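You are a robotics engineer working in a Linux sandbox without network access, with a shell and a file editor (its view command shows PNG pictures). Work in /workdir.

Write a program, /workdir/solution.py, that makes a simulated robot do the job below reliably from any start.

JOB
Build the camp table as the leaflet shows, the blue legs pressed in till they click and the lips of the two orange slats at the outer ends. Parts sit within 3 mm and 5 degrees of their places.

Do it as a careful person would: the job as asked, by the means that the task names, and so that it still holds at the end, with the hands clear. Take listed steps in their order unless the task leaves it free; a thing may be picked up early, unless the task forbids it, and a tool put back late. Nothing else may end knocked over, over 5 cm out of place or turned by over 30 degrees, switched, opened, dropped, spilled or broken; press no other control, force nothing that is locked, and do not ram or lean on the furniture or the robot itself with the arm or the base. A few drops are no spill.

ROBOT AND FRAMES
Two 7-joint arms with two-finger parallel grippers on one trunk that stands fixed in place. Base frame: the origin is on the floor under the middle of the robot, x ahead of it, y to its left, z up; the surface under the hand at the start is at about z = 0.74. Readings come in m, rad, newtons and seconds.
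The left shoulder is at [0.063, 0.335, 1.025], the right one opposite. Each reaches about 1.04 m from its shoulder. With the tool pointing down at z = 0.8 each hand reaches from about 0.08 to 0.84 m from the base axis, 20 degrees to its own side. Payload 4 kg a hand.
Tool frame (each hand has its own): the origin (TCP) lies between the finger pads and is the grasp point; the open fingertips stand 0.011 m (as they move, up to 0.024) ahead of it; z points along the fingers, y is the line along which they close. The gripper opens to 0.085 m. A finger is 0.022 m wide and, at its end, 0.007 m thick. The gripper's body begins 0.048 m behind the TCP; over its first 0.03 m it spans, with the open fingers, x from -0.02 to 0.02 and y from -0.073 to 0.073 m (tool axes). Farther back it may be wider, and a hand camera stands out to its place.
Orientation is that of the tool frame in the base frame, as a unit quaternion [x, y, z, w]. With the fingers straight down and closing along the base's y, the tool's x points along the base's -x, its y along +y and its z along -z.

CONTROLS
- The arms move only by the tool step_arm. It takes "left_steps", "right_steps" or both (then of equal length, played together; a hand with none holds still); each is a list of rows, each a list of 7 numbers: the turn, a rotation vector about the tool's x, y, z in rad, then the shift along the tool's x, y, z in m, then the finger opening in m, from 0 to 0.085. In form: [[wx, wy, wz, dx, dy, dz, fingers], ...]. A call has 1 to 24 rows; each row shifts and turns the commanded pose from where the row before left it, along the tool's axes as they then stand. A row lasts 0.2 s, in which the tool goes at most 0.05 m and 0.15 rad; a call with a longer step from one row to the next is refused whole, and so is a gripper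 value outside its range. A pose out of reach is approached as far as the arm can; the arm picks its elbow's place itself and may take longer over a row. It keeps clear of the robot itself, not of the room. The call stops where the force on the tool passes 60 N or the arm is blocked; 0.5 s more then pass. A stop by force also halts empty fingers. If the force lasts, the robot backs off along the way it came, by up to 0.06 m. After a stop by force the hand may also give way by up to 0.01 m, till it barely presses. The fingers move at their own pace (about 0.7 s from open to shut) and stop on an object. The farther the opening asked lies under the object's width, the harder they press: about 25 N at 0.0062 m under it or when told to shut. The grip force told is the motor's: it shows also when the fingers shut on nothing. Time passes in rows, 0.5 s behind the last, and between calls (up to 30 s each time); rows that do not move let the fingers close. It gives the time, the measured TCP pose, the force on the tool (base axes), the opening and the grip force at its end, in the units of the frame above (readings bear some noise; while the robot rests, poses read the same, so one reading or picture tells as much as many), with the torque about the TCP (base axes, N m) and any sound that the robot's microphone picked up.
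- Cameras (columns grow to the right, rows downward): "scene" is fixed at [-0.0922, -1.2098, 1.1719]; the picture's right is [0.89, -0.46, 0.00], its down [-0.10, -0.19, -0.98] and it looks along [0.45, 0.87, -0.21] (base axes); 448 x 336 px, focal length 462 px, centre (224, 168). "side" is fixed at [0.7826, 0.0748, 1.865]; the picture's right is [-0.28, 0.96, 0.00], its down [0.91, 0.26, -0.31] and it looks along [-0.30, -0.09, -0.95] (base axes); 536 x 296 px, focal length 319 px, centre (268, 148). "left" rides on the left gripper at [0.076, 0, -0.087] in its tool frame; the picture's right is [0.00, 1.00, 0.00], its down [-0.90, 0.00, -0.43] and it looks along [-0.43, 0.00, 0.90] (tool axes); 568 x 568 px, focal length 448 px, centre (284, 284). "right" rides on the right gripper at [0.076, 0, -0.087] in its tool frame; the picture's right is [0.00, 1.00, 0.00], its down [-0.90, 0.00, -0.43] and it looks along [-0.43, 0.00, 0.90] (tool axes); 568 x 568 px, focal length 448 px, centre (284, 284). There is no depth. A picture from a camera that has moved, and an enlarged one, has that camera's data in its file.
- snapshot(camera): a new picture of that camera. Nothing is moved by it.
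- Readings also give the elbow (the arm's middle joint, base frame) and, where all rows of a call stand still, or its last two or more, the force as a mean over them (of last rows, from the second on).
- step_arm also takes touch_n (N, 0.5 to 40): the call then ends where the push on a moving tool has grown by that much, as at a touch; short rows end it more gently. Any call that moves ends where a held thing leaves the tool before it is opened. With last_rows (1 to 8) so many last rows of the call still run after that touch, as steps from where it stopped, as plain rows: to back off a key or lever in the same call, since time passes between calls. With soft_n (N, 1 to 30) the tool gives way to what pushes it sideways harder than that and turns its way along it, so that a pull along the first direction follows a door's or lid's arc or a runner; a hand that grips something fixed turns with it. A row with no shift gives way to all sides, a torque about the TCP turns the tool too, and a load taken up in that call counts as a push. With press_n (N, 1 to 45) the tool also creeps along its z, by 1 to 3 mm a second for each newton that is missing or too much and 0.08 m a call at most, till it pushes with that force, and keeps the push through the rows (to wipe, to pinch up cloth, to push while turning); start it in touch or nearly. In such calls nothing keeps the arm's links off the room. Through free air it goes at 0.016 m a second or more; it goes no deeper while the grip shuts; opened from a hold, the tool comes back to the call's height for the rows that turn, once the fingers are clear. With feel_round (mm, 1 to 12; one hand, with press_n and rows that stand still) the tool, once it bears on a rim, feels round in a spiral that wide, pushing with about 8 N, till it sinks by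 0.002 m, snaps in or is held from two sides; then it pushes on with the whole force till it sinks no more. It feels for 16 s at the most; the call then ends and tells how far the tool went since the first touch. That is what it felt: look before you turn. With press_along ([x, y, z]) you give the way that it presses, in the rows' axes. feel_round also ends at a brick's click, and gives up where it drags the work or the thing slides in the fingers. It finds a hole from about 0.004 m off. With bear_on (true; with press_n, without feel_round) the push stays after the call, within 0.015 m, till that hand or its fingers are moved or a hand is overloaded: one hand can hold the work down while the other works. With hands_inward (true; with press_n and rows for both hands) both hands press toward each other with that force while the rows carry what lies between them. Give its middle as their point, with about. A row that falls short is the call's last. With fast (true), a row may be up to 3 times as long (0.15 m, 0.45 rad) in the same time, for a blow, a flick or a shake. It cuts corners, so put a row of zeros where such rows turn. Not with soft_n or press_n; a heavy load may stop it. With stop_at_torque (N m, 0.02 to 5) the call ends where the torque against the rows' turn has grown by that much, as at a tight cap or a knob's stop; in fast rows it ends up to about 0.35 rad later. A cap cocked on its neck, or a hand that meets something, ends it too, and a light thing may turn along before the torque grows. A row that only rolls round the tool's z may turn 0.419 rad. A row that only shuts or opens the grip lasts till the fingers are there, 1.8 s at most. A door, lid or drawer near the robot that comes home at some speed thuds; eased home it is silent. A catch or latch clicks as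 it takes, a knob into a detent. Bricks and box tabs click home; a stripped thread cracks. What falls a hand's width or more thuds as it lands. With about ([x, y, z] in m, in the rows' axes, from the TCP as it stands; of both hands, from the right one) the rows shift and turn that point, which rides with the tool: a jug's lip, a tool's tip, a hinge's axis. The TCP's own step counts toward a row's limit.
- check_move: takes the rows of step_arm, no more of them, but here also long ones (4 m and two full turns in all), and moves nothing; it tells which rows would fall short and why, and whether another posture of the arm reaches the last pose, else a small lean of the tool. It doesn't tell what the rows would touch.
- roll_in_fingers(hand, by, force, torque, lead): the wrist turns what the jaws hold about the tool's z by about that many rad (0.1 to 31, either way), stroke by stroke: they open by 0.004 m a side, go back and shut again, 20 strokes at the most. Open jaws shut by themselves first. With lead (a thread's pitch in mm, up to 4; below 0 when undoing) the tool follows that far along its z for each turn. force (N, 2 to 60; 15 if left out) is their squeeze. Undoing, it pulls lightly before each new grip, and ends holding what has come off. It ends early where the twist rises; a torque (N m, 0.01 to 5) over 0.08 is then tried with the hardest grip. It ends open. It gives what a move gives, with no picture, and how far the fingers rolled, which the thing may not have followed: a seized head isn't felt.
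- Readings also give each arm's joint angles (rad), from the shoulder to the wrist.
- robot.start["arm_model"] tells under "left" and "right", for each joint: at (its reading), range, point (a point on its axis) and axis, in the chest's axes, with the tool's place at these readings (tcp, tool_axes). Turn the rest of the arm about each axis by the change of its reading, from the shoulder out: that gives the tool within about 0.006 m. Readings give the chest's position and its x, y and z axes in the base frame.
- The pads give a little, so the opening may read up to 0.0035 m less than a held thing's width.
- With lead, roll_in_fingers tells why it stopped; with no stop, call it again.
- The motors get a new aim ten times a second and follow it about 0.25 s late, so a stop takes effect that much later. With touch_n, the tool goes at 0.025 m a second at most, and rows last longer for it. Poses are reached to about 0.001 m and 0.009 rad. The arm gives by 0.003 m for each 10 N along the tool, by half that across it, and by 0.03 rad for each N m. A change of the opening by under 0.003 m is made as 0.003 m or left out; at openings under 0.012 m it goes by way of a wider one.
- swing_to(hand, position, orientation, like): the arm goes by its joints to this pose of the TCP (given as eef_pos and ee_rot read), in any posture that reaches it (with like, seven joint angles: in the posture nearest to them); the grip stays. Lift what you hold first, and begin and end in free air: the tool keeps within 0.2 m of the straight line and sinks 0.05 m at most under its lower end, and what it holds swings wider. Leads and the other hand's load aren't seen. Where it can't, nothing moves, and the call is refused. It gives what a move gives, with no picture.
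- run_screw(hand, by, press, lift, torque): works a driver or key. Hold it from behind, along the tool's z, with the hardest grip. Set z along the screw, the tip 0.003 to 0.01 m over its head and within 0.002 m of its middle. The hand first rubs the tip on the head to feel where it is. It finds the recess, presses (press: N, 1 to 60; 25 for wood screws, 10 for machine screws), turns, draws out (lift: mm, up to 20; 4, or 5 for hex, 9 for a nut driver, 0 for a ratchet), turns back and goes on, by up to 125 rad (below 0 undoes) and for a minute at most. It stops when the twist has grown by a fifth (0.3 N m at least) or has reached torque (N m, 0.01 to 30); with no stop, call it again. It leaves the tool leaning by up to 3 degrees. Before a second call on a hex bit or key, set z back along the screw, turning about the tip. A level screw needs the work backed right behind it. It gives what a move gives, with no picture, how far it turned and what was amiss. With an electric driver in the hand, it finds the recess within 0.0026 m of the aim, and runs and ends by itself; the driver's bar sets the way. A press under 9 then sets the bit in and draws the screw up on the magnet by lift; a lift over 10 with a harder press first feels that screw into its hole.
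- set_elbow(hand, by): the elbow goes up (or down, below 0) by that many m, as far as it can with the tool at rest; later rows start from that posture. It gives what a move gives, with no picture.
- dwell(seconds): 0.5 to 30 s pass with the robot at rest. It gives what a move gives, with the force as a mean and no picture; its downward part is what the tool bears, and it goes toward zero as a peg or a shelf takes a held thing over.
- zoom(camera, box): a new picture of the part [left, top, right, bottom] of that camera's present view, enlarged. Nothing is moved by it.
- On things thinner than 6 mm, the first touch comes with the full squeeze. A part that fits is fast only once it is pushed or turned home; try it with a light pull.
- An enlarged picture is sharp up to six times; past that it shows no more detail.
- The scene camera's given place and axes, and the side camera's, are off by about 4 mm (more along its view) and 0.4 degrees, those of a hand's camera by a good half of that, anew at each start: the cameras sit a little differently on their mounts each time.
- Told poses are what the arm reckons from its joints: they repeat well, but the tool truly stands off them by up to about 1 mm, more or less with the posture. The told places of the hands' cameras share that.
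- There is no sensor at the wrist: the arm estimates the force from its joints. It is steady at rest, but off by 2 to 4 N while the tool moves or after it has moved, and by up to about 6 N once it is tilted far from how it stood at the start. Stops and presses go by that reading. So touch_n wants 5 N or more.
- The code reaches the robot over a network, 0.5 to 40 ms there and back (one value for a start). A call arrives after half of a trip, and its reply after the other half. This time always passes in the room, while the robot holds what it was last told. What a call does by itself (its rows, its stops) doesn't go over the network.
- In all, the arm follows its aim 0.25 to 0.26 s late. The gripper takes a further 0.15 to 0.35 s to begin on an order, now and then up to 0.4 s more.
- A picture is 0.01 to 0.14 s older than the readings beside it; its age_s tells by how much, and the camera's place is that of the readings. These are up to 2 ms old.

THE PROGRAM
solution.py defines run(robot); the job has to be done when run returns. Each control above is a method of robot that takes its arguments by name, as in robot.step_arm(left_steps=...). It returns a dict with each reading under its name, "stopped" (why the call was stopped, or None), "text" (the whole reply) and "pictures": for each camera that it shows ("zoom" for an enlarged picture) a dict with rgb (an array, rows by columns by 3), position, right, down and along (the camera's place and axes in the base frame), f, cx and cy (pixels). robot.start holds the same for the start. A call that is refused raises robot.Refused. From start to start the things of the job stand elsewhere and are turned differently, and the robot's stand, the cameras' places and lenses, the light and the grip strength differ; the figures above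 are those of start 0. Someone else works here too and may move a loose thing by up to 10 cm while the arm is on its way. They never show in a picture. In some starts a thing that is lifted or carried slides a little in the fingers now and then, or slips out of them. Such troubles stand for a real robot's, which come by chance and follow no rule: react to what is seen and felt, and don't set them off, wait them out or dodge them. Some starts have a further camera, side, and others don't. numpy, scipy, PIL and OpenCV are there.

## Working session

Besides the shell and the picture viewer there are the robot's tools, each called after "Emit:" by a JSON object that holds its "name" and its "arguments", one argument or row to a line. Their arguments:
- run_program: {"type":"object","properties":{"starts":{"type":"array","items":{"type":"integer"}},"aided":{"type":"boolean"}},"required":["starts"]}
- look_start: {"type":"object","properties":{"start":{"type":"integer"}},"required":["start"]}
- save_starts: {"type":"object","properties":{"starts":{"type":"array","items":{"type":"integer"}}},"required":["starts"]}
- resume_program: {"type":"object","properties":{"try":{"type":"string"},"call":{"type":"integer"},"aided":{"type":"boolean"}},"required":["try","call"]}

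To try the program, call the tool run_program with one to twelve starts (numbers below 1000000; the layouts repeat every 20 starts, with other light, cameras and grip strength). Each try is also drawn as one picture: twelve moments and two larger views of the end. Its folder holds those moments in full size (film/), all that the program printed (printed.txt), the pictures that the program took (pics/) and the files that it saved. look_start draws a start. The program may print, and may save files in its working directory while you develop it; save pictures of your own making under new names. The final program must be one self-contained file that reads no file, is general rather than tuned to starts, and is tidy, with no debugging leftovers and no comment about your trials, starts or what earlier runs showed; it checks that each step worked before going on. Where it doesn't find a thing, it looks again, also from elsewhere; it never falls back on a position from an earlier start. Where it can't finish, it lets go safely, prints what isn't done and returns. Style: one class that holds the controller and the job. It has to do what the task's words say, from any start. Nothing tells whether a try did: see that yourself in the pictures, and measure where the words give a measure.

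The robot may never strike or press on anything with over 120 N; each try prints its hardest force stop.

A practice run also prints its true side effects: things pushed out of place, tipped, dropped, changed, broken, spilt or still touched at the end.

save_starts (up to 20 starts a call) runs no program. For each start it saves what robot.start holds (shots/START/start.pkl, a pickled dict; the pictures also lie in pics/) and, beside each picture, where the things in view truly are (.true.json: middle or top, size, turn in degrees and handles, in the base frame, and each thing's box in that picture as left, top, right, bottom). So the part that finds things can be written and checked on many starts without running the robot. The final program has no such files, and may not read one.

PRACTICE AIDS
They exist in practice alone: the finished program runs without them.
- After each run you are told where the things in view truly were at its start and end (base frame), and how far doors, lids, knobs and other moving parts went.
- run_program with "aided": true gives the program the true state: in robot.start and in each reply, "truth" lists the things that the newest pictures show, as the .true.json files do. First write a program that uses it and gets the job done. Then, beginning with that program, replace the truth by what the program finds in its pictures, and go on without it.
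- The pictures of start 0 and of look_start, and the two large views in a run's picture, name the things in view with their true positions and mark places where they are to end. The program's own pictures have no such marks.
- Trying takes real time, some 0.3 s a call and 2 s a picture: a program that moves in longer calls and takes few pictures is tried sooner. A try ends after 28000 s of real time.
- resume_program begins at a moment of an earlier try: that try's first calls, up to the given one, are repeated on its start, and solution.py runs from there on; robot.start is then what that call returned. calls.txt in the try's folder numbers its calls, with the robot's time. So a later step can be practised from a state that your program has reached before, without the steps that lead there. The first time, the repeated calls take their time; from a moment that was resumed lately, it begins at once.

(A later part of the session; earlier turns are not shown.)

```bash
            found = [option for raised in heights for option in self.search(kind, views, raised)]
            for weight, part in sorted(found, key=first, reverse=True):
                if weight and self.missing(kind) and all(share_within(skin_of(part), p) < 0.3 for p in self.parts):
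                    if kind == "skid":
                        self.turn_right_side_up(part, views)
                    self.parts.append(part)
        if colours_open and not self.missing(*SLATS):
            self.sort_slats(views)

    def sort_slats(self, views):
        """Tells the orange slats from the others by comparing their colours."""
        def orangeness(slat):
            others = [part for part in self.parts if part is not slat]
            return paint_share(slat, views, others, "orange") - paint_share(slat, views, others, "bamboo")

        slats = sorted(self.loose(*SLATS), key=orangeness, reverse=True)
        for slat, kind in zip(slats, sorted((slat.kind for slat in slats), reverse=True)):
            slat.kind, slat.shape = kind, SHAPES[kind]

    def explore(self):
        """The first look round: the mat, the leaflet, the parts and what they are stored in."""
        self.table, self.parts, self.fixtures = 0.74, [], []
        for hand in HANDS[::-1]:
            self.unwind(hand)
        views, leaflet = [], None
        for lookouts in (self.LOOKOUTS, self.FURTHER_LOOKOUTS):
            views += self.survey(lookouts)
            self.find_mat(views)
            leaflet = leaflet or self.find_leaflet(views)
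            self.fixtures = [leaflet] * bool(leaflet)
            self.find_parts(views)
            if leaflet and not self.missing(*self.KIT):
                break
        slats = self.loose(*SLATS)
        if not slats:
            raise Setback("no slat is seen")
        top = np.median([slat.pose[2, 3] for slat in slats]) - 0.006 - RACK_HEIGHT
        self.table, self.mat.pose[2, 3] = top - MAT_THICKNESS, top
        for part in slats + list(filter(stands, self.parts)):
            stored = shift(*part.pose[:2, 3], top) @ turn("z", heading(self.mat.pose))
            self.fixtures.append(body(CUP if part.kind == "leg" else RACK, stored))
        self.choose_site()

    def check_built(self, views):
        """Counts a built part as loose again where it has clearly left its place."""
        for key, part in reversed(self.slots.items()):
            if part and not any(self.slots[other] and key in parents(other) for other in self.slots):
                result = self.measure([part], views, (2, 2, 1.5, 0.5, 0.5, 1), (3, 3, 6, 2, 3, 2))
                elsewhere = result.good and not self.sits(new_part(part.kind, result.poses[0]), key, 1.6)
                if result.count > 300 and (elsewhere or result.share < 0.2):
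                    self.slots[key] = None

    def check_loose(self, views):
        """Measures the loose parts anew and forgets those that are clearly gone; tells if any are."""
        before = len(self.parts)
        for part in self.loose(*self.KIT):
            result = self.measure_loose(part, views, 2.5, 10)
            if result.count > 300:
                part.pose = result.poses[0]
                if not result.good or paint_share(part, views, [p for p in self.parts if p is not part]) < 0.3:
                    self.forget(part)
        return len(self.parts) < before

    def take_stock(self, views):
        """Brings the whole model in line with the views."""
        with suppress(Setback):
            self.track(views, [SPINE, *SKIDS])
        self.find_parts(views)
        self.check_built(views)
        if self.check_loose(views):
            self.find_parts(views)

    def review(self, thorough):
        """Looks round the place of the trouble, and farther afield while a part is missing."""
        spot = self.aim[self.busy]
        views = self.look_round(spot)
        if self.built() and np.hypot(*(self.slots[SPINE].pose - spot)[:2, 3]) > 0.12:
            views += self.look_round(self.slots[SPINE].pose)
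        if not thorough:
            self.take_stock(views)
        for lookouts in (self.LOOKOUTS, self.FURTHER_LOOKOUTS):
            if thorough or self.missing(*self.KIT):
                views += self.survey(lookouts)
                self.take_stock(views)
                thorough = False
        if self.missing(*self.KIT):
            self.decoys = []
            self.find_parts(views)
EOF
cat > src/d4_places.py <<'EOF'

    # ------------------------------------------------------------ places

    def open_slots(self):
        return [key for key, part in self.slots.items() if not part]

    def ready_slots(self):
        return [key for key in self.open_slots() if all(self.slots[parent] for parent in parents(key))]

    def goal(self, key):
        """Where the part of that slot belongs, going by the parts that carry it."""
        kind, index = key
        carriers = [self.slots[parent].pose for parent in parents(key)]
        if kind == "spine":
            return self.site
        if kind == "skid":
            return carriers[0] @ shift(index * SKID_AT) @ turn("z", -np.pi / 2)
        if kind == "leg":
            return carriers[0] @ shift(index[1] * SOCKET_AT, 0, LEG_FOOT)
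        if kind == "rail":
            return spanning(*(apply(leg, RAIL_OVER_FOOT * UP) for leg in carriers))
        pegs = [apply(rail, np.array([index * PEG_PITCH, 0, SLAT_OVER_RAIL])) for rail in carriers]
        return spanning(*pegs[::-1] if index < 0 else pegs)

    def sits(self, part, key, lenience=1.0, proud=0.0):
        """Tells if the part is in that slot, or stands no more than so much proud of it."""
        offset, angle = misfit(part.kind, part.pose, self.goal(key))
        offset[2] -= np.clip(offset[2], 0, proud)
        slack, most_angle = np.array([2.5, 2.5, 3.5]) * MM * lenience, 3 * DEG * lenience
        if part.kind == "skid":
            slack[1], most_angle = 0.024, 6 * DEG
        elif part.kind == "spine":
            slack[:2], most_angle = 0.012, 6 * DEG
        return (np.abs(offset) < slack).all() and angle < most_angle

    def seat(self, part, key):
        """Enters a part as built, its pose named the same way round as its goal."""
        goal = self.goal(key)
        twist = wrap(heading(part.pose) - heading(goal), np.pi) * (part.kind != "leg")
        part.pose = shift(*part.pose[:2, 3], goal[2, 3]) @ turn("z", heading(goal) + twist)
        self.slots[key] = part

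    def skid_with_legs(self, side):
        return [key for key in (("skid", side), ("leg", (side, 1)), ("leg", (side, -1))) if self.slots[key]]

    def track(self, views, keys):
        """Measures anew all that is built, and then the parts of those slots, which have some play."""
        built = self.built()
        if not built:
            return
        sunk = (self.site - built[0].pose)[2, 3]
        for part in built:
            part.pose = moved(part.pose, sunk * UP)
        rise = 1.2 * (len(built) > 2)
        if not (self.locate(built, views, (3, 3, rise, 0, 0, 1.2), (12, 8, rise, 0, 0, 3))
                or self.locate(built, views, (30, 30, 0, 0, 0, 8))):
            raise Setback("the frame is no longer where it was")
        for key in filter(self.slots.get, keys):
            group, spreads = [key], [(0.6, 0.6, 0, 0, 0, 0.3)]
            if key[0] in ("skid", "leg"):
                group = self.skid_with_legs(key[1] if key[0] == "skid" else key[1][0])
                spreads = [(1, 2, 0, 0, 0, 1.2), (1, 10, 0, 0, 0, 2)]
            elif key == SPINE:
                spreads = [(1.5, 0.6, 0, 0, 0, 0.3), (12, 1, 0, 0, 0, 1)]
            if key[0] == "rail" or not any(map(self.slots.get, RAILS)):
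                self.locate([self.slots[k] for k in group], views, *spreads)

    def room(self, things):
        """A map of the distance to the things and to the mat's edge."""
        return distance_map(np.abs(self.relief(things) - self.mat.pose[2, 3]) < MM)

    def room_at(self, room, points, yaw):
        """Places all over the mat, and the room that the points would have at each."""
        rows, columns = np.nonzero(self.room([]) > 0.01)
        places = np.c_[columns, rows] * CELL + self.AREA[::2]
        plan = np.unique(np.round(points[:, :2] / 0.004), axis=0) * 0.004 @ turn("z", yaw)[:2, :2].T
        return places, np.min([self.read_map(room, places + point) for point in plan], axis=0)

    def choose_site(self):
        """The spine's place: clear of racks and mat edges, then of loose parts, then handy."""
        yaw = heading(self.mat.pose) + np.pi / 2
        places, hard = self.room_at(self.room(self.fixtures + self.loose(*SLATS, "leg")), SITE.skin, yaw)
        bare = self.relief(self.loose("rail", "skid")) - self.relief([]) < MM
        _, soft = self.room_at(distance_map(bare), SITE.skin, yaw)
        score = 10 * np.minimum(hard, 0.016) + np.minimum(soft, 0.04) - 0.15 * np.abs(places[:, 0] - 0.45)
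        best = places[score > score.max() - 1e-4].mean(axis=0)
        self.site = shift(*best, self.mat.pose[2, 3] + 0.012) @ turn("z", yaw)

    def site_body(self):
        return body(SITE, self.slots[SPINE].pose if self.slots[SPINE] else self.site)

    def in_the_way(self, part):
        return clearance(skin_of(part), [self.site_body()]) < 0.004

    def spare_places(self, part, way):
        """Roomy poses on the mat, off the site, for a part that lies that way."""
        room = self.room([p for p in self.parts if p is not part] + self.fixtures + [self.site_body()])
        points, options = apply(way, part.shape.skin), []
        for yaw in heading(self.mat.pose) + np.arange(0, 360, 30) * DEG:
            places, margin = self.room_at(room, points, yaw)
            score = np.minimum(margin, 0.035) - 0.02 * np.linalg.norm(places - self.site[:2, 3], axis=1)
            for side in (-1, 1):
                best = np.argmax(score + 0.01 * side * np.sign(places[:, 1] - self.site[1, 3]))
                if margin[best] > 0.006:
                    place = shift(*places[best], self.mat.pose[2, 3] - points[:, 2].min())
                    options.append((-score[best], place @ turn("z", yaw) @ way))
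        return [pose for _, pose in sorted(options, key=first)]

    # ------------------------------------------------------------ planning grasps

    def crowding(self, part, tool, opening):
        """A cost for the lack of room round the hand at a pose and just behind it."""
        points = hand_shape(round(opening / MM)).skin
        points = apply(tool, np.vstack([points, points - (0, 0, 0.02)]))
        floor = min(points[:, 2].min() - self.table, clearance(points, [self.mat]))
        room = clearance(points, [t for t in self.parts + self.fixtures if t is not part], 0.008)
        return np.inf if min(floor, room) < 0.0004 else 4 * float(ramp(room, 0.007, 0.0))

    def suits(self, part, way):
        """A cost for taking the part with that grasp, apart from the arm's strain."""
        itself = [body(part.shape, np.eye(4))]
        for tool, opening, need in ((way.tool, way.width + 0.003, 0.0003), (way.approach, way.opening, 0.0015)):
            if clearance(apply(tool, hand_shape(round(opening / MM)).skin), itself) < need:
                return np.inf
        return self.crowding(part, part.pose @ way.approach, way.opening)

    def strain_at(self, hand, tool):
        """The strain at a pose from which the hand has to rise."""
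        if tool[2, 2] > -0.5:
            return np.inf
        return max(strain(self.shoulder[hand], pose) for pose in (tool, moved(tool, 0.03 * UP)))

    def picks(self, part, cramped=False):
        """The hands and grasps that reach a loose part, the handiest first."""
        options = [(way.cost + self.strain_at(hand, part.pose @ way.approach), hand, way)
                   for hand in HANDS for way in grasps_of(part, cramped)]
        return sorted((option for option in options if option[0] < np.inf), key=first)

    def plan(self, part, goals, cramped=False):
        """The best hand and grasp to bring a loose part to one of the goals; None if there is none."""
        ends = [goal @ same for goal in goals for same in alike(part.kind)]
        best = SimpleNamespace(cost=np.inf)
        for cost, hand, way in self.picks(part, cramped):
            if cost >= best.cost:
                break
            cost += self.suits(part, way)
            places = [(self.strain_at(hand, end @ way.tool), end) for end in ends if cost < best.cost]
            for more, end in sorted(places, key=first):
                if cost + more < best.cost:
                    more += self.crowding(part, end @ way.tool, way.width + 0.006)
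                if cost + more < best.cost:
                    best = SimpleNamespace(cost=cost + more, hand=hand, way=way, part=part)
        return best if best.cost < np.inf else None

    def plan_any(self, parts, goals):
        """The best plan for any of the parts, with a cramped grasp only where no other will do."""
        for cramped in (False, True):
            plans = list(filter(None, (self.plan(part, goals, cramped) for part in parts)))
            if plans:
                return min(plans, key=lambda plan: plan.cost)
        return None

    def best_turn(self, hand, goal):
        """Of the alike turns at the goal, the handiest for the held part; None if there is none."""
        part, options = self.held[hand], []
        for same in alike(part.kind):
            tool = goal @ same @ inverse(part.grip)
            cost = self.strain_at(hand, tool)
            if cost < np.inf:
                cost += min(9, self.crowding(part, tool, part.width + 0.006))
            options.append((cost, same))
        cost, same = min(options, key=first)
        return same if cost < np.inf else None

    def plan_handover(self, part, giver, way):
        """A meeting pose and a grasp by which the other hand gets the part a quarter turn further."""
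        def strain_there(hand, tool):
            from_own_side = tool[1, 2] * self.shoulder[hand][1] < 0
            return self.strain_at(hand, tool) if from_own_side else np.inf

        taker, options = HANDS[giver == "left"], []
        for flip, quarters in itertools.product((np.eye(4), HALF_TURN), range(4)):
            meeting = shift(0.46, 0, self.table + 0.23) @ flip @ turn("x", (45 + 90 * quarters) * DEG)
            cost = strain_there(giver, meeting @ way.tool)
            for other in grasps_from(part.kind, 1 - side_toward(-way.tool[:3, 2]) % 2) if cost < np.inf else ():
                if other.opening > other.width + 0.015:
                    options.append((cost + other.cost + strain_there(taker, meeting @ other.tool), other, meeting))
        giving = body(hand_shape(round(way.opening / MM)), way.tool)
        for cost, other, meeting in sorted(options, key=first):
            points = apply(other.tool, hand_shape(round(other.opening / MM)).skin)
            if (cost < np.inf and clearance(points, [giving]) > 0.018
                    and clearance(points, [body(part.shape, np.eye(4))]) > 0.004):
                return SimpleNamespace(cost=cost, giver=giver, taker=taker, way=other, meeting=meeting)
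        return None

    def plan_turning(self, part):
        """The best pick-up of a part that lies wrong side up, such that it can be handed over."""
        for cramped in (False, True):
            best = SimpleNamespace(cost=np.inf)
            for cost, hand, way in self.picks(part, cramped):
                if cost >= best.cost:
                    break
                cost += self.suits(part, way)
                handover = self.plan_handover(part, hand, way) if cost < best.cost else None
                if handover and cost + handover.cost < best.cost:
                    best = SimpleNamespace(cost=cost + handover.cost, hand=hand, way=way, part=part)
            if best.cost < np.inf:
                return best
        return None
EOF
cat > src/d5_handling.py <<'EOF'

    # ------------------------------------------------------------ handling

    def loaded_hand(self):
        return next((hand for hand in HANDS if self.held[hand]), None)

    def lose(self, part, why):
        """Gives up on a part's supposed place, so that it is searched for."""
        if not among(part, self.held.values()):
            self.forget(part)
        raise Setback(why)

    def take(self, hand, part, way):
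        """Looks at the part from two heights and closes the fingers on it, if the grasp still suits."""
        self.opening[hand] = way.opening
        views, planned = [], part.pose
        for back, doubts in zip((0.14, 0.075) if stands(part) else (0.11, 0.04), ((3, 9), (1.2, 4))):
            pose = within_reach(self.shoulder[hand], part.pose @ way.approach @ shift(z=-back))
            (self.glide if views else self.travel)(hand, pose)
            views.append(self.look(hand))
            result = self.measure_loose(part, views[-1:], *doubts)
            if not result.good:
                self.decoys.append(new_part(part.kind, part.pose))
                self.lose(part, f"the {part.kind} is no longer where it was")
            part.pose = result.poses[0]
        both = self.measure_loose(part, views, 1.2)
        if both.share > 0.7 * result.share:
            part.pose = both.poses[0]
        if not self.loaded_hand():
            shifted = np.linalg.norm(skin_of(part) - apply(planned, part.shape.skin), axis=1).max() > 0.004
            if self.lies_otherwise(part, views) or (shifted and self.suits(part, way) == np.inf):
                self.back_off(hand, 0.03)
                return False
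        tool = part.pose @ way.approach
        self.glide(hand, tool @ shift(z=0.008 - back), 0.02)
        self.move(hand, tool, 0.01, touch_n=10)
        if distance(self.tool(hand), tool) > 0.003:
            self.back_off(hand, 0.02, 0.01)
            raise Setback(f"the {hand} hand met something on its way to the {part.kind}")
        self.set_fingers(hand, 0)
        if abs(self.reading[hand + "_opening"] - way.width) > 0.003:
            self.set_fingers(hand, way.opening)
            self.lose(part, f"the {hand} hand missed the {part.kind}")
        part.grip, part.width, part.origin, part.pressed = inverse(way.tool), way.width, part.pose, False
        self.held[hand] = part
        return True

    def lies_otherwise(self, part, views):
        """Tells if the part is turned another way than thought, and corrects its pose then."""
        pose, results = part.pose, []
        for rival in [np.eye(4), *RIVALS[part.kind]] if part.kind in RIVALS else ():
            part.pose = pose @ rival
            results.append(self.measure_loose(part, views, 3))
        better = [r for r in results if r.good and r.evidence > 1.1 * results[0].evidence]
        part.pose = max(better, key=lambda r: r.evidence).poses[0] if better else pose
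        if part.kind == "skid":
            self.turn_right_side_up(part, views)
        if misfit(part.kind, part.pose, pose)[1] < 0.5:
            part.pose = pose
        return part.pose is not pose

    def pick_up(self, plan):
        self.make_way_for(plan.hand)
        if self.take(plan.hand, plan.part, plan.way):
            self.glide(plan.hand, moved(self.aim[plan.hand], 0.03 * UP), 0.015)

    def let_go(self, hand, spare=0.010):
        """Opens the fingers a little and draws them off the part."""
        part, self.held[hand] = self.held[hand], None
        self.set_fingers(hand, part.width + spare)
        self.back_off(hand, 0.075 if stands(part) else 0.04, 0.025)

    def set_down(self, hand, pose):
        """Lays the held part down at that pose."""
        part = self.held[hand]
        self.travel(hand, moved(pose, 0.03 * UP) @ inverse(part.grip))
        if not self.succeeds(lambda: self.look(hand)) and not self.held[hand]:
            raise Setback(f"the {part.kind} was not laid down")
        tool = pose @ inverse(part.grip)
        self.glide(hand, moved(tool, 0.02 * UP))
        self.move(hand, tool, 0.01, touch_n=10)
        self.let_go(hand)
        if distance(part.pose, pose) > 0.005:
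            raise Setback(f"the {part.kind} met something on its way down")

    def lay_aside(self, hand, then=None):
        """Lays the held part where there is room, if possible so that it can go on to a goal."""
        part = self.held[hand]
        if stands(new_part(part.kind, part.origin)):
            return self.set_down(hand, part.origin)
        ways = ways_to_lie("leg") if part.kind == "leg" else [np.eye(4), *QUARTER_ROLLS]
        way = min(ways, key=lambda w: (w @ inverse(part.grip))[2, 2])
        handy = [pose for pose in self.spare_places(part, way) for tool in [pose @ inverse(part.grip)]
                 if self.strain_at(hand, tool) + self.crowding(part, tool, part.width + 0.01) < np.inf]
        if not handy:
            raise Setback(f"there is no room to lay the {part.kind} down")
        costs = []
        for part.pose in handy[:12] if then is not None else ():
            plan = self.plan(part, [then])
            costs.append(plan.cost if plan else np.inf)
        self.check_holds()
        self.set_down(hand, handy[np.argmin(costs or [0])])

    def shift_aside(self, part, then=None):
        """Moves a loose part to a spare place."""
        way = ways_to_lie("leg")[0] if part.kind == "leg" else turn("x", side_toward(part.pose[2]) * np.pi / 2)
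        plan = self.plan_any([part], self.spare_places(part, np.eye(4) if stands(part) else way))
        if not plan:
            raise Setback(f"the {part.kind} can't be taken where it lies")
        self.pick_up(plan)
        if self.held[plan.hand]:
            self.lay_aside(plan.hand, then)

    def hand_over(self, plan):
        giver, part = plan.giver, self.held[plan.giver]
        for move in (self.travel, self.glide):
            move(giver, plan.meeting @ inverse(part.grip))
            self.look(giver)
        self.take(plan.taker, part, plan.way)
        self.let_go(giver, 0.02)
        self.back_off(giver, 0.08)
        self.park(giver)

    def regrasp(self, hand, goal):
        """Passes on or lays down a part that is held in a way that does not get it to the goal."""
        part = self.held[hand]
        way = grasp(inverse(part.grip), part.width, 0)
        handover = wrong_side(part.kind, -way.tool[:3, 2]) and self.plan_handover(part, hand, way)
        if handover:
            self.hand_over(handover)
        else:
            self.lay_aside(hand, goal)

    def reach_for(self, kind, goal):
        """Picks up the part of that kind that is most in the way, else the handiest."""
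        parts = sorted(self.loose(kind), key=lambda part: distance(part.pose, goal))
        if not parts:
            raise Setback(f"no loose {kind} is found")
        parts = list(filter(self.in_the_way, parts)) or parts
        if kind in SLATS:
            parts = [max(parts, key=lambda slat: slat.pose[2, 3] > self.mat.pose[2, 3] + 0.019)]
        plan = self.plan_any(parts, [goal])
        if not plan and wrong_side(kind, parts[0].pose[2]):
            plan = self.plan_turning(parts[0])
        if plan:
            self.pick_up(plan)
        else:
            self.shift_aside(parts[0], goal)

    def fetch(self, kind, goal):
        """Gets a part of that kind into a hand that can bring it to the goal."""
        for _ in range(10):
            hand = self.loaded_hand()
            if not hand:
                self.reach_for(kind, goal)
            elif self.held[hand].kind != kind:
                self.lay_aside(hand)
            elif (same := self.best_turn(hand, goal)) is None:
                self.regrasp(hand, goal)
            else:
                return hand, same
        raise Setback(f"the {kind} could not be got into a hand")
EOF
cat > src/d6_job.py <<'EOF'

    # ------------------------------------------------------------ the job

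    def stand_on_mat(self, hand, tool):
        """Lowers the held part onto the mat and lets it settle flat between the fingers."""
        part = self.held[hand]
        self.move(hand, moved(tool, -0.5 * MM * UP), 0.005, touch_n=8)
        self.set_fingers(hand, part.width + 0.004)
        self.set_fingers(hand, 0)
        self.move(hand, moved(self.aim[hand], -0.7 * MM * UP))
        part.grip = inverse(self.tool(hand)) @ level(part.pose)

    def line_up(self, hand, key, same, offset):
        """Brings the held part to its goal plus the offset, measuring both as it goes."""
        part, sliding = self.held[hand], key[0] == "skid"

        def wanted(lift=0.0):
            return moved(self.goal(key), offset + lift * UP) @ same

        self.travel(hand, within_reach(self.shoulder[hand], wanted(0.025) @ inverse(part.grip)))
        views = [self.look(hand)]
        self.track(views, parents(key))
        self.travel(hand, wanted(0.006) @ inverse(part.grip))
        (self.stand_on_mat if sliding else self.glide)(hand, wanted() @ inverse(part.grip))
        slack = np.array([0.4, 0.4, 1.0] if part.kind == "leg" else [0.8, 0.8, 0.8]) * MM
        for _ in range(4):
            view = self.look(hand)
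            self.track(views + [view], parents(key))
            pose, goal = part.pose, wanted()
            if sliding:
                pose, goal[2, 3] = level(pose), pose[2, 3]
            error = (goal - pose)[:3, 3]
            if misfit(part.kind, pose, goal)[1] > 0.8 * DEG:
                self.move(hand, goal @ inverse(pose) @ (self.aim[hand] if sliding else view.tool), 0.005)
            elif (np.abs(error) > slack).any():
                lead = (self.aim[hand] - view.tool)[:3, 3] * (1, 1, not sliding)
                self.move(hand, moved(self.aim[hand], error + np.clip(lead, -MM, MM) - lead), 0.005)
            else:
                break

    def feed(self, hand, direction, entry, rest):
        """Slides the lined-up part in; if it catches early on, it is wiggled."""
        def lag():
            return (self.aim[hand] - self.tool(hand))[:3, 3] @ direction

        self.move(hand, moved(self.aim[hand], entry * direction), 0.003)
        side = unit(np.cross(direction, (1, 0, 0.01)))
        for radius in (0.0012, 0.0024):
            if lag() > 0.0025:
                circle = [radius * (np.cos(a) * side + np.sin(a) * np.cross(direction, side))
                          for a in np.arange(9) * np.pi / 4]
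                self.play({hand: [moved(self.aim[hand], offset) for offset in circle + [np.zeros(3)]]})
        if lag() > 0.0025:
            return False
        self.move(hand, moved(self.aim[hand], rest * direction), 0.004)
        return lag() < 0.005

    def insert(self, hand, key, same):
        """Lines the held part up and slides it in, trying anew where it catches."""
        kind, part = key[0], self.held[hand]
        way_off, entry, rest = STROKES.get(kind, STROKES["slat"])
        for _ in range(3):
            direction = -key[1] * self.slots[SPINE].pose[:3, 0] if kind == "skid" else -UP
            self.line_up(hand, key, same, -way_off * direction)
            start = self.aim[hand]
            if self.feed(hand, direction, entry, rest):
                if kind in ("skid", "leg"):
                    return
                self.look(hand)
                offset, angle = misfit(kind, part.pose, moved(self.goal(key), (way_off - entry - rest) * UP))
                if angle < 1.6 * DEG and offset[2] < 0.002:
                    return
            self.move(hand, start, 0.006)
        raise Setback(f"the {kind} does not go in")

    def bring(self, key):
        """Fetches a part and fits it; tells the hand, the part, and whether it needs no more pressing."""
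        kind = key[0]
        hand, same = self.fetch(kind, moved(self.goal(key), 0.008 * (kind in SLATS) * UP))
        part, home = self.held[hand], kind not in SLATS
        if kind == "spine":
            self.set_down(hand, self.site @ same)
            return hand, part, home
        self.insert(hand, key, same)
        if kind == "leg":
            home = self.bear_down(hand, 30, until_click=True)
        elif kind == "rail":
            self.bear_down(hand, 10)
        if kind not in SLATS:
            self.relax(hand, self.goal(key)[:3, 1 if kind == "skid" else 2])
        if kind != "skid":
            part.grip = inverse(self.tool(hand)) @ self.goal(key) @ same
        self.check_holds()
        self.let_go(hand)
        return hand, part, home

    def upright_at(self, hand, place):
        """The handiest tool pose at a place, as upright and as little turned as can be, and its cost."""
        return min(((strain(self.shoulder[hand], tool) + abs(more) / 90 + abs(lean) / 10, tool)
                    for more in range(-180, 180, 30) for lean in (0, -12, 12, 24)
                    for tool in [pointing_down(place, heading(self.aim[hand]) + more * DEG, lean * DEG)]),
                   key=first)

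    def press_home(self, hand, part):
        """Presses on the part's middle with the shut fingertips; a leg till it clicks."""
        top = 0.006 if part.kind in SLATS else part.shape.corners[:, 2].max()
        tool = self.upright_at(hand, part.pose[:3, 3] + (top + fingertip(0)) * UP)[1]
        self.opening[hand] = 0.0
        self.travel(hand, moved(tool, 0.015 * UP))
        self.set_fingers(hand, 0.0)
        self.move(hand, tool, 0.005, touch_n=8)
        self.bear_down(hand, 38 if part.kind == "leg" else 10, until_click=part.kind == "leg")
        self.relax(hand, UP)
        self.glide(hand, moved(self.aim[hand], 0.03 * UP))

    def confirm(self, hand, part, key):
        """Looks whether the part that was just let go sits in its place."""
        self.opening[hand] = 0.06
        views = []
        for back in (0.03, 0.08):
            self.travel(hand, within_reach(self.shoulder[hand], self.aim[hand] @ shift(z=-back)))
            views.append(self.look(hand))
        self.track(views, [SPINE, *SKIDS] if key[0] == "skid" else parents(key))
        if not (self.locate([part], views, (1.5, 1.5, 1.5, 1, 1, 1), (4, 4, 6, 3, 3, 2)) and self.sits(part, key)):
            raise Setback(f"the {part.kind} does not sit in its place")
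        self.seat(part, key)

    def inspect(self):
        """Measures the frame from four sides with an empty hand."""
        views = self.look_round(self.slots[SPINE].pose)
        self.track(views, [SPINE, *SKIDS])
        return views

    def skids_out(self):
        """How far the worst socket stands off its place on the spine."""
        sockets = np.outer((-1, 1), (SOCKET_AT, 0, 0))
        return max((np.abs((apply(inverse(self.goal(key)) @ self.slots[key].pose, sockets))[:, 1]).max()
                    for key in filter(self.slots.get, SKIDS)), default=0)

    def square_up(self):
        """Pushes the skids against the spine's shoulders, with a shut hand at each end."""
        spine = self.slots[SPINE].pose
        centred = spine @ shift((inverse(spine) @ self.site)[0, 3])
        starts = {}
        for hand, side in zip(HANDS, (1, -1)):
            skid = self.slots["skid", side]
            end = (inverse(centred) @ (skid.pose if skid else spine @ shift(side * SKID_AT)))[0, 3]
            starts[hand] = end + side * 0.032

        def behind_hub(along, lift=0.0):
            place = apply(centred, np.array([along, 0, fingertip(0) - 0.007 + lift]))
            return pointing_down(place, heading(centred) - np.pi / 2)

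        for hand in sorted(HANDS, key=lambda h: h != self.busy):
            self.opening[hand] = 0.0
            self.travel(hand, behind_hub(starts[hand], 0.03))
            self.set_fingers(hand, 0.0)
            self.move(hand, behind_hub(starts[hand]), 0.01, touch_n=10)
            if distance(self.tool(hand), behind_hub(starts[hand])) > 0.004:
                raise Setback("there is no room behind a skid")
        ends = {hand: np.sign(start) * 0.1255 for hand, start in starts.items()}
        self.play({hand: [behind_hub(x) for x in np.linspace(starts[hand], ends[hand], 12)] for hand in HANDS})
        self.play({hand: [behind_hub(ends[hand] * more) for more in (1.03, 1.06, 1.09)] for hand in HANDS})
        self.slots[SPINE].pose = centred
        for key in self.skid_with_legs(1) + self.skid_with_legs(-1):
            self.slots[key].pose = self.goal(key)
        for hand in HANDS:
            self.glide(hand, behind_hub(ends[hand] * 1.09, 0.13))
        self.inspect()

    def prepare(self, kind):
        """Clears the site, and squares the frame up as far as the next part needs it."""
        if kind == "spine":
            self.choose_site()
        for part in filter(self.in_the_way, self.loose(*self.KIT)):
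            if part.kind != kind:
                self.shift_aside(part)
        if kind == "rail":
            self.inspect()
        play = {"skid": 0.010, "leg": 0.003, "rail": 0.0015}.get(kind, np.inf)
        if not any(map(self.slots.get, RAILS)) and self.skids_out() > play:
            self.square_up()

    def fill(self, key):
        """One step of the leaflet: fetches a part, fits it, and checks it."""
        if not self.loaded_hand():
            self.prepare(key[0])
        hand, part, home = self.bring(key)
        if not home:
            self.press_home(hand, part)
        self.confirm(hand, part, key)

    def finish_started(self):
        """Presses home and checks any loose part that is already in its place."""
        for key in self.ready_slots():
            for part in self.loose(key[0]):
                firm = part.kind == "leg" and self.sits(part, key, 1.6)
                if not self.slots[key] and self.sits(part, key, 2, 0.018) and (firm or not part.pressed):
                    hand = min(HANDS, key=lambda h: self.upright_at(h, part.pose[:3, 3] + 0.05 * UP)[0])
                    part.pressed = True
                    self.make_way_for(hand)
                    self.press_home(hand, part)
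                    self.confirm(hand, part, key)

    def work(self, setbacks):
        """Builds on from whatever state the scene is in, and checks the result."""
        if setbacks:
            self.withdraw()
        if self.site is None:
            self.explore()
        elif setbacks > 1 or not self.loaded_hand():
            self.empty_hands()
            self.review(thorough=setbacks > 2)
            self.finish_started()
        while self.open_slots():
            self.fill(self.open_slots()[0])
        self.check_built(self.inspect())
        if self.open_slots():
            raise Setback("the finished table is not as it should be")

    def empty_hands(self):
        while hand := self.loaded_hand():
            self.lay_aside(hand)

    def give_up(self):
        """Leaves nothing in the hands: what has no better place is lowered till it rests."""
        self.succeeds(self.withdraw)
        self.succeeds(self.empty_hands)
        while hand := self.loaded_hand():
            below = moved(self.aim[hand], (self.table - self.aim[hand][2, 3]) * UP)
            self.succeeds(lambda: self.move(hand, below, 0.02, touch_n=8))
            if self.held[hand]:
                self.succeeds(lambda: self.let_go(hand))

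    def succeeds(self, action):
        try:
            action()
            return True
        except (Setback, self.robot.Refused) as trouble:
            print("setback:", trouble)
            return False

    def build(self):
        setbacks, fewest_open = 0, len(self.slots)
        while not (done := self.succeeds(lambda: self.work(setbacks))) and setbacks < self.PATIENCE:
            setbacks = 1 if len(self.open_slots()) < fewest_open else setbacks + 1
            fewest_open = min(fewest_open, len(self.open_slots()))
        if not done:
            self.give_up()
        for hand in HANDS:
            self.succeeds(lambda: self.park(hand))
        left = ", ".join(dict.fromkeys(kind for kind, _ in self.open_slots()))
        print("the table is built" if done else f"not done: {left or 'the last check'}")


def run(robot):
    TableBuilder(robot).build()
EOF
cat > tmp/e2.py <<'EOF'
exec(open('/workdir/tmp/sub.py').read())
sub(G,'import itertools\n','import itertools\nfrom contextlib import suppress\n')
sub(G,'''UP = np.array([0.0, 0.0, 1.0])''','''SPINE, SKIDS, RAILS = ("spine", 0), [("skid", 1), ("skid", -1)], [("rail", -1), ("rail", 1)]
UP = np.array([0.0, 0.0, 1.0])''')
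sub(G,'''CUP_HEIGHT = 0.010       # a stored leg's foot over the mat
''','''CUP_HEIGHT = 0.010       # a stored leg's foot over the mat

# How far off its place a part is lined up, and the two strokes that bring it in.
STROKES = {"skid": (0.028, 0.013, 0.017), "leg": (0.026, 0.012, 0.014),
           "rail": (0.023, 0.013, 0.010), "slat": (0.018, 0.0102, 0.0)}
''')
sub(G,'''def among(thing, things):''','''def stands(part):
    return part.kind == "leg" and part.pose[2, 2] > 0.8


def among(thing, things):''')
sub(G,'''def hidden(points, eye, solids):''','''def clearance(points, things, beyond=0.04):
    """How far the points stay from the things, told up to a limit."""
    least = beyond
    for thing in things:
        local, corners = apply(inverse(thing.pose), points), thing.shape.corners
        near = ((local > corners.min(axis=0) - least) & (local < corners.max(axis=0) + least)).all(axis=1)
        if near.any():
            least = min(least, gap(points[near], solids_of(thing)))
        if least <= 0:
            break
    return least


def hidden(points, eye, solids):''')
s=open(V).read(); s+='''

def distance_map(free):
    return cv2.distanceTransform(free.astype(np.uint8), cv2.DIST_L2, 5) * CELL
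'''; open(V,'w').write(s)
sub(C,'''QUARTER_ROLLS = [turn("x", quarters * np.pi / 2) for quarters in (1, 2, 3)]
''','''QUARTER_ROLLS = [turn("x", quarters * np.pi / 2) for quarters in (1, 2, 3)]
# The turns of a part that are easily taken for one another.
RIVALS = {"orange": [HALF_TURN], "spine": QUARTER_ROLLS[:1], "skid": QUARTER_ROLLS[::2], "rail": QUARTER_ROLLS}
''')
sub(C,'''def quarter_turns(pose):
    """How many quarter turns about its long axis a part lies from upright."""
    return int(np.round(np.arctan2(-pose[2, 1], pose[2, 2]) / (np.pi / 2))) % 4
''','''def side_toward(direction):
    """How many quarter turns about a part's long axis lead from its top to that direction."""
    return int(np.round(np.arctan2(-direction[1], direction[2]) / (np.pi / 2))) % 4


def wrong_side(kind, direction):
    """Tells if that direction, in a part's axes, is not one that may be up in the table."""
    return kind != "leg" and side_toward(direction) not in ((0, 2) if kind in ("spine", "bamboo") else (0,))
''')
sub(C,'''        places += [(x, width, depth - less, cost + less / 2) for x, width, depth, cost in places for less in (9,)]''',
'''        places += [(x, width, depth - 9, cost + 4.5) for x, width, depth, cost in places]''')
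sub(C,'''    lying = [g for roll in (0, np.pi) for g in bar_grasps(
        turn("z", roll) @ turn("y", -np.pi / 2), [(55, 14, 4.5, 0)], (-55, -45, 45, 55))]
    return [g for g in lying if g.tool[2, 2] < 0]
''','''    frame, spares = turn("y", -np.pi / 2), (20, 8, 4.5)
    steep = bar_grasps(frame, [(55, 14, 4.5, 0), (45, 14, 4.5, 0.5)], (-55, -45, -37, 37, 45, 55), spares=spares)
    places = [(x, 14, depth, abs(x - 40) / 20 + (4.5 - depth) / 2) for x in (10, 25, 40, 55) for depth in (4.5, 2)]
    return [g for g in steep if g.tool[2, 2] < 0] + bar_grasps(frame, places, (0, -20, 20), spares=spares)
''')
sub(C,'''        return leg_grasps(part.pose[2, 2] > 0.8)
    return grasps_from(part.kind, quarter_turns(part.pose), cramped)''','''        return leg_grasps(stands(part))
    return grasps_from(part.kind, side_toward(part.pose[2]), cramped)''')
sub(C,'''    rolls = {"spine": (0, 1), "bamboo": (0,), "orange": (0, 2)}.get(kind, (0, 1, 2, 3))''','''    rolls = {"spine": (0, 1), "bamboo": (0, 1), "skid": (0, 1, 3)}.get(kind, (0, 1, 2, 3))''')
EOF
python tmp/e2.py && ./mk.sh && python - <<'EOF'
import sys; sys.path.insert(0,'/workdir')
import solution as S, numpy as np
w=S.ways_to_lie('leg')[0]
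print(np.round(w,2))
for g in S.leg_grasps(False)[:6]+S.leg_grasps(False)[-3:]: print(np.round((w@g.tool)[:3,2:].T,3).ravel())
EOF
```

```text
stopped in row 3 (left hand): the force on the tool changed by as much as was asked; the commanded pose now lies on the row's line, as far along as the tool got
016_start62 310 '0.609, 0.813, -0.803, 1.292, 0.579, 1.271, -0.492]\nright_elbow: [0.3123, -0.1629, 1.317]\nright hand out of reach, approached as far as the arm can: row 20 (row 20: the arm would meet the other arm; short by 0.027 m and 0.0 rad)\nright joints allow a turn about '
016_start64 127 '.037, -0.129, -0.325, 1.885, 0.094, 0.967, -0.337]\nright_elbow: [0.0041, -0.3341, 1.442]\nright hand out of reach, approached as far as the arm can: row 8 (row 8: the arm would meet the other arm; short by 0.022 m and 0.0 rad)\nright joints allow a turn about th'
016_start66 69 ' [0.124, 1.196, -0.129, 0.407, 0.007, 2.056, -0.215]\nleft_elbow: [0.4489, 0.2869, 1.1801]\nleft hand out of reach, approached as far as the arm can: row 2 (row 2: joint 6 at its end (1 is at the shoulder); short by 0.011 m and 0.0 rad)\nright_eef_pos: [0.3601, -'
[[ 0.  0.  1. -0.]
 [ 0.  1.  0.  0.]
 [-1.  0.  0.  0.]
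 [ 0.  0.  0.  1.]]
[-0.8 -0.  -0.6  0.   0.   0. ]
[-0.8 -0.  -0.6  0.   0.   0. ]
[-0.8 -0.  -0.6  0.   0.   0. ]
[-0.7 -0.  -0.7  0.   0.   0. ]
[-0.7 -0.  -0.7  0.   0.   0. ]
[-0.7 -0.  -0.7  0.   0.   0. ]
[-0.3  0.  -0.9  0.  -0.   0. ]
[-0.3  0.  -0.9  0.  -0.   0. ]
[-0.3  0.  -0.9  0.  -0.   0. ]
```

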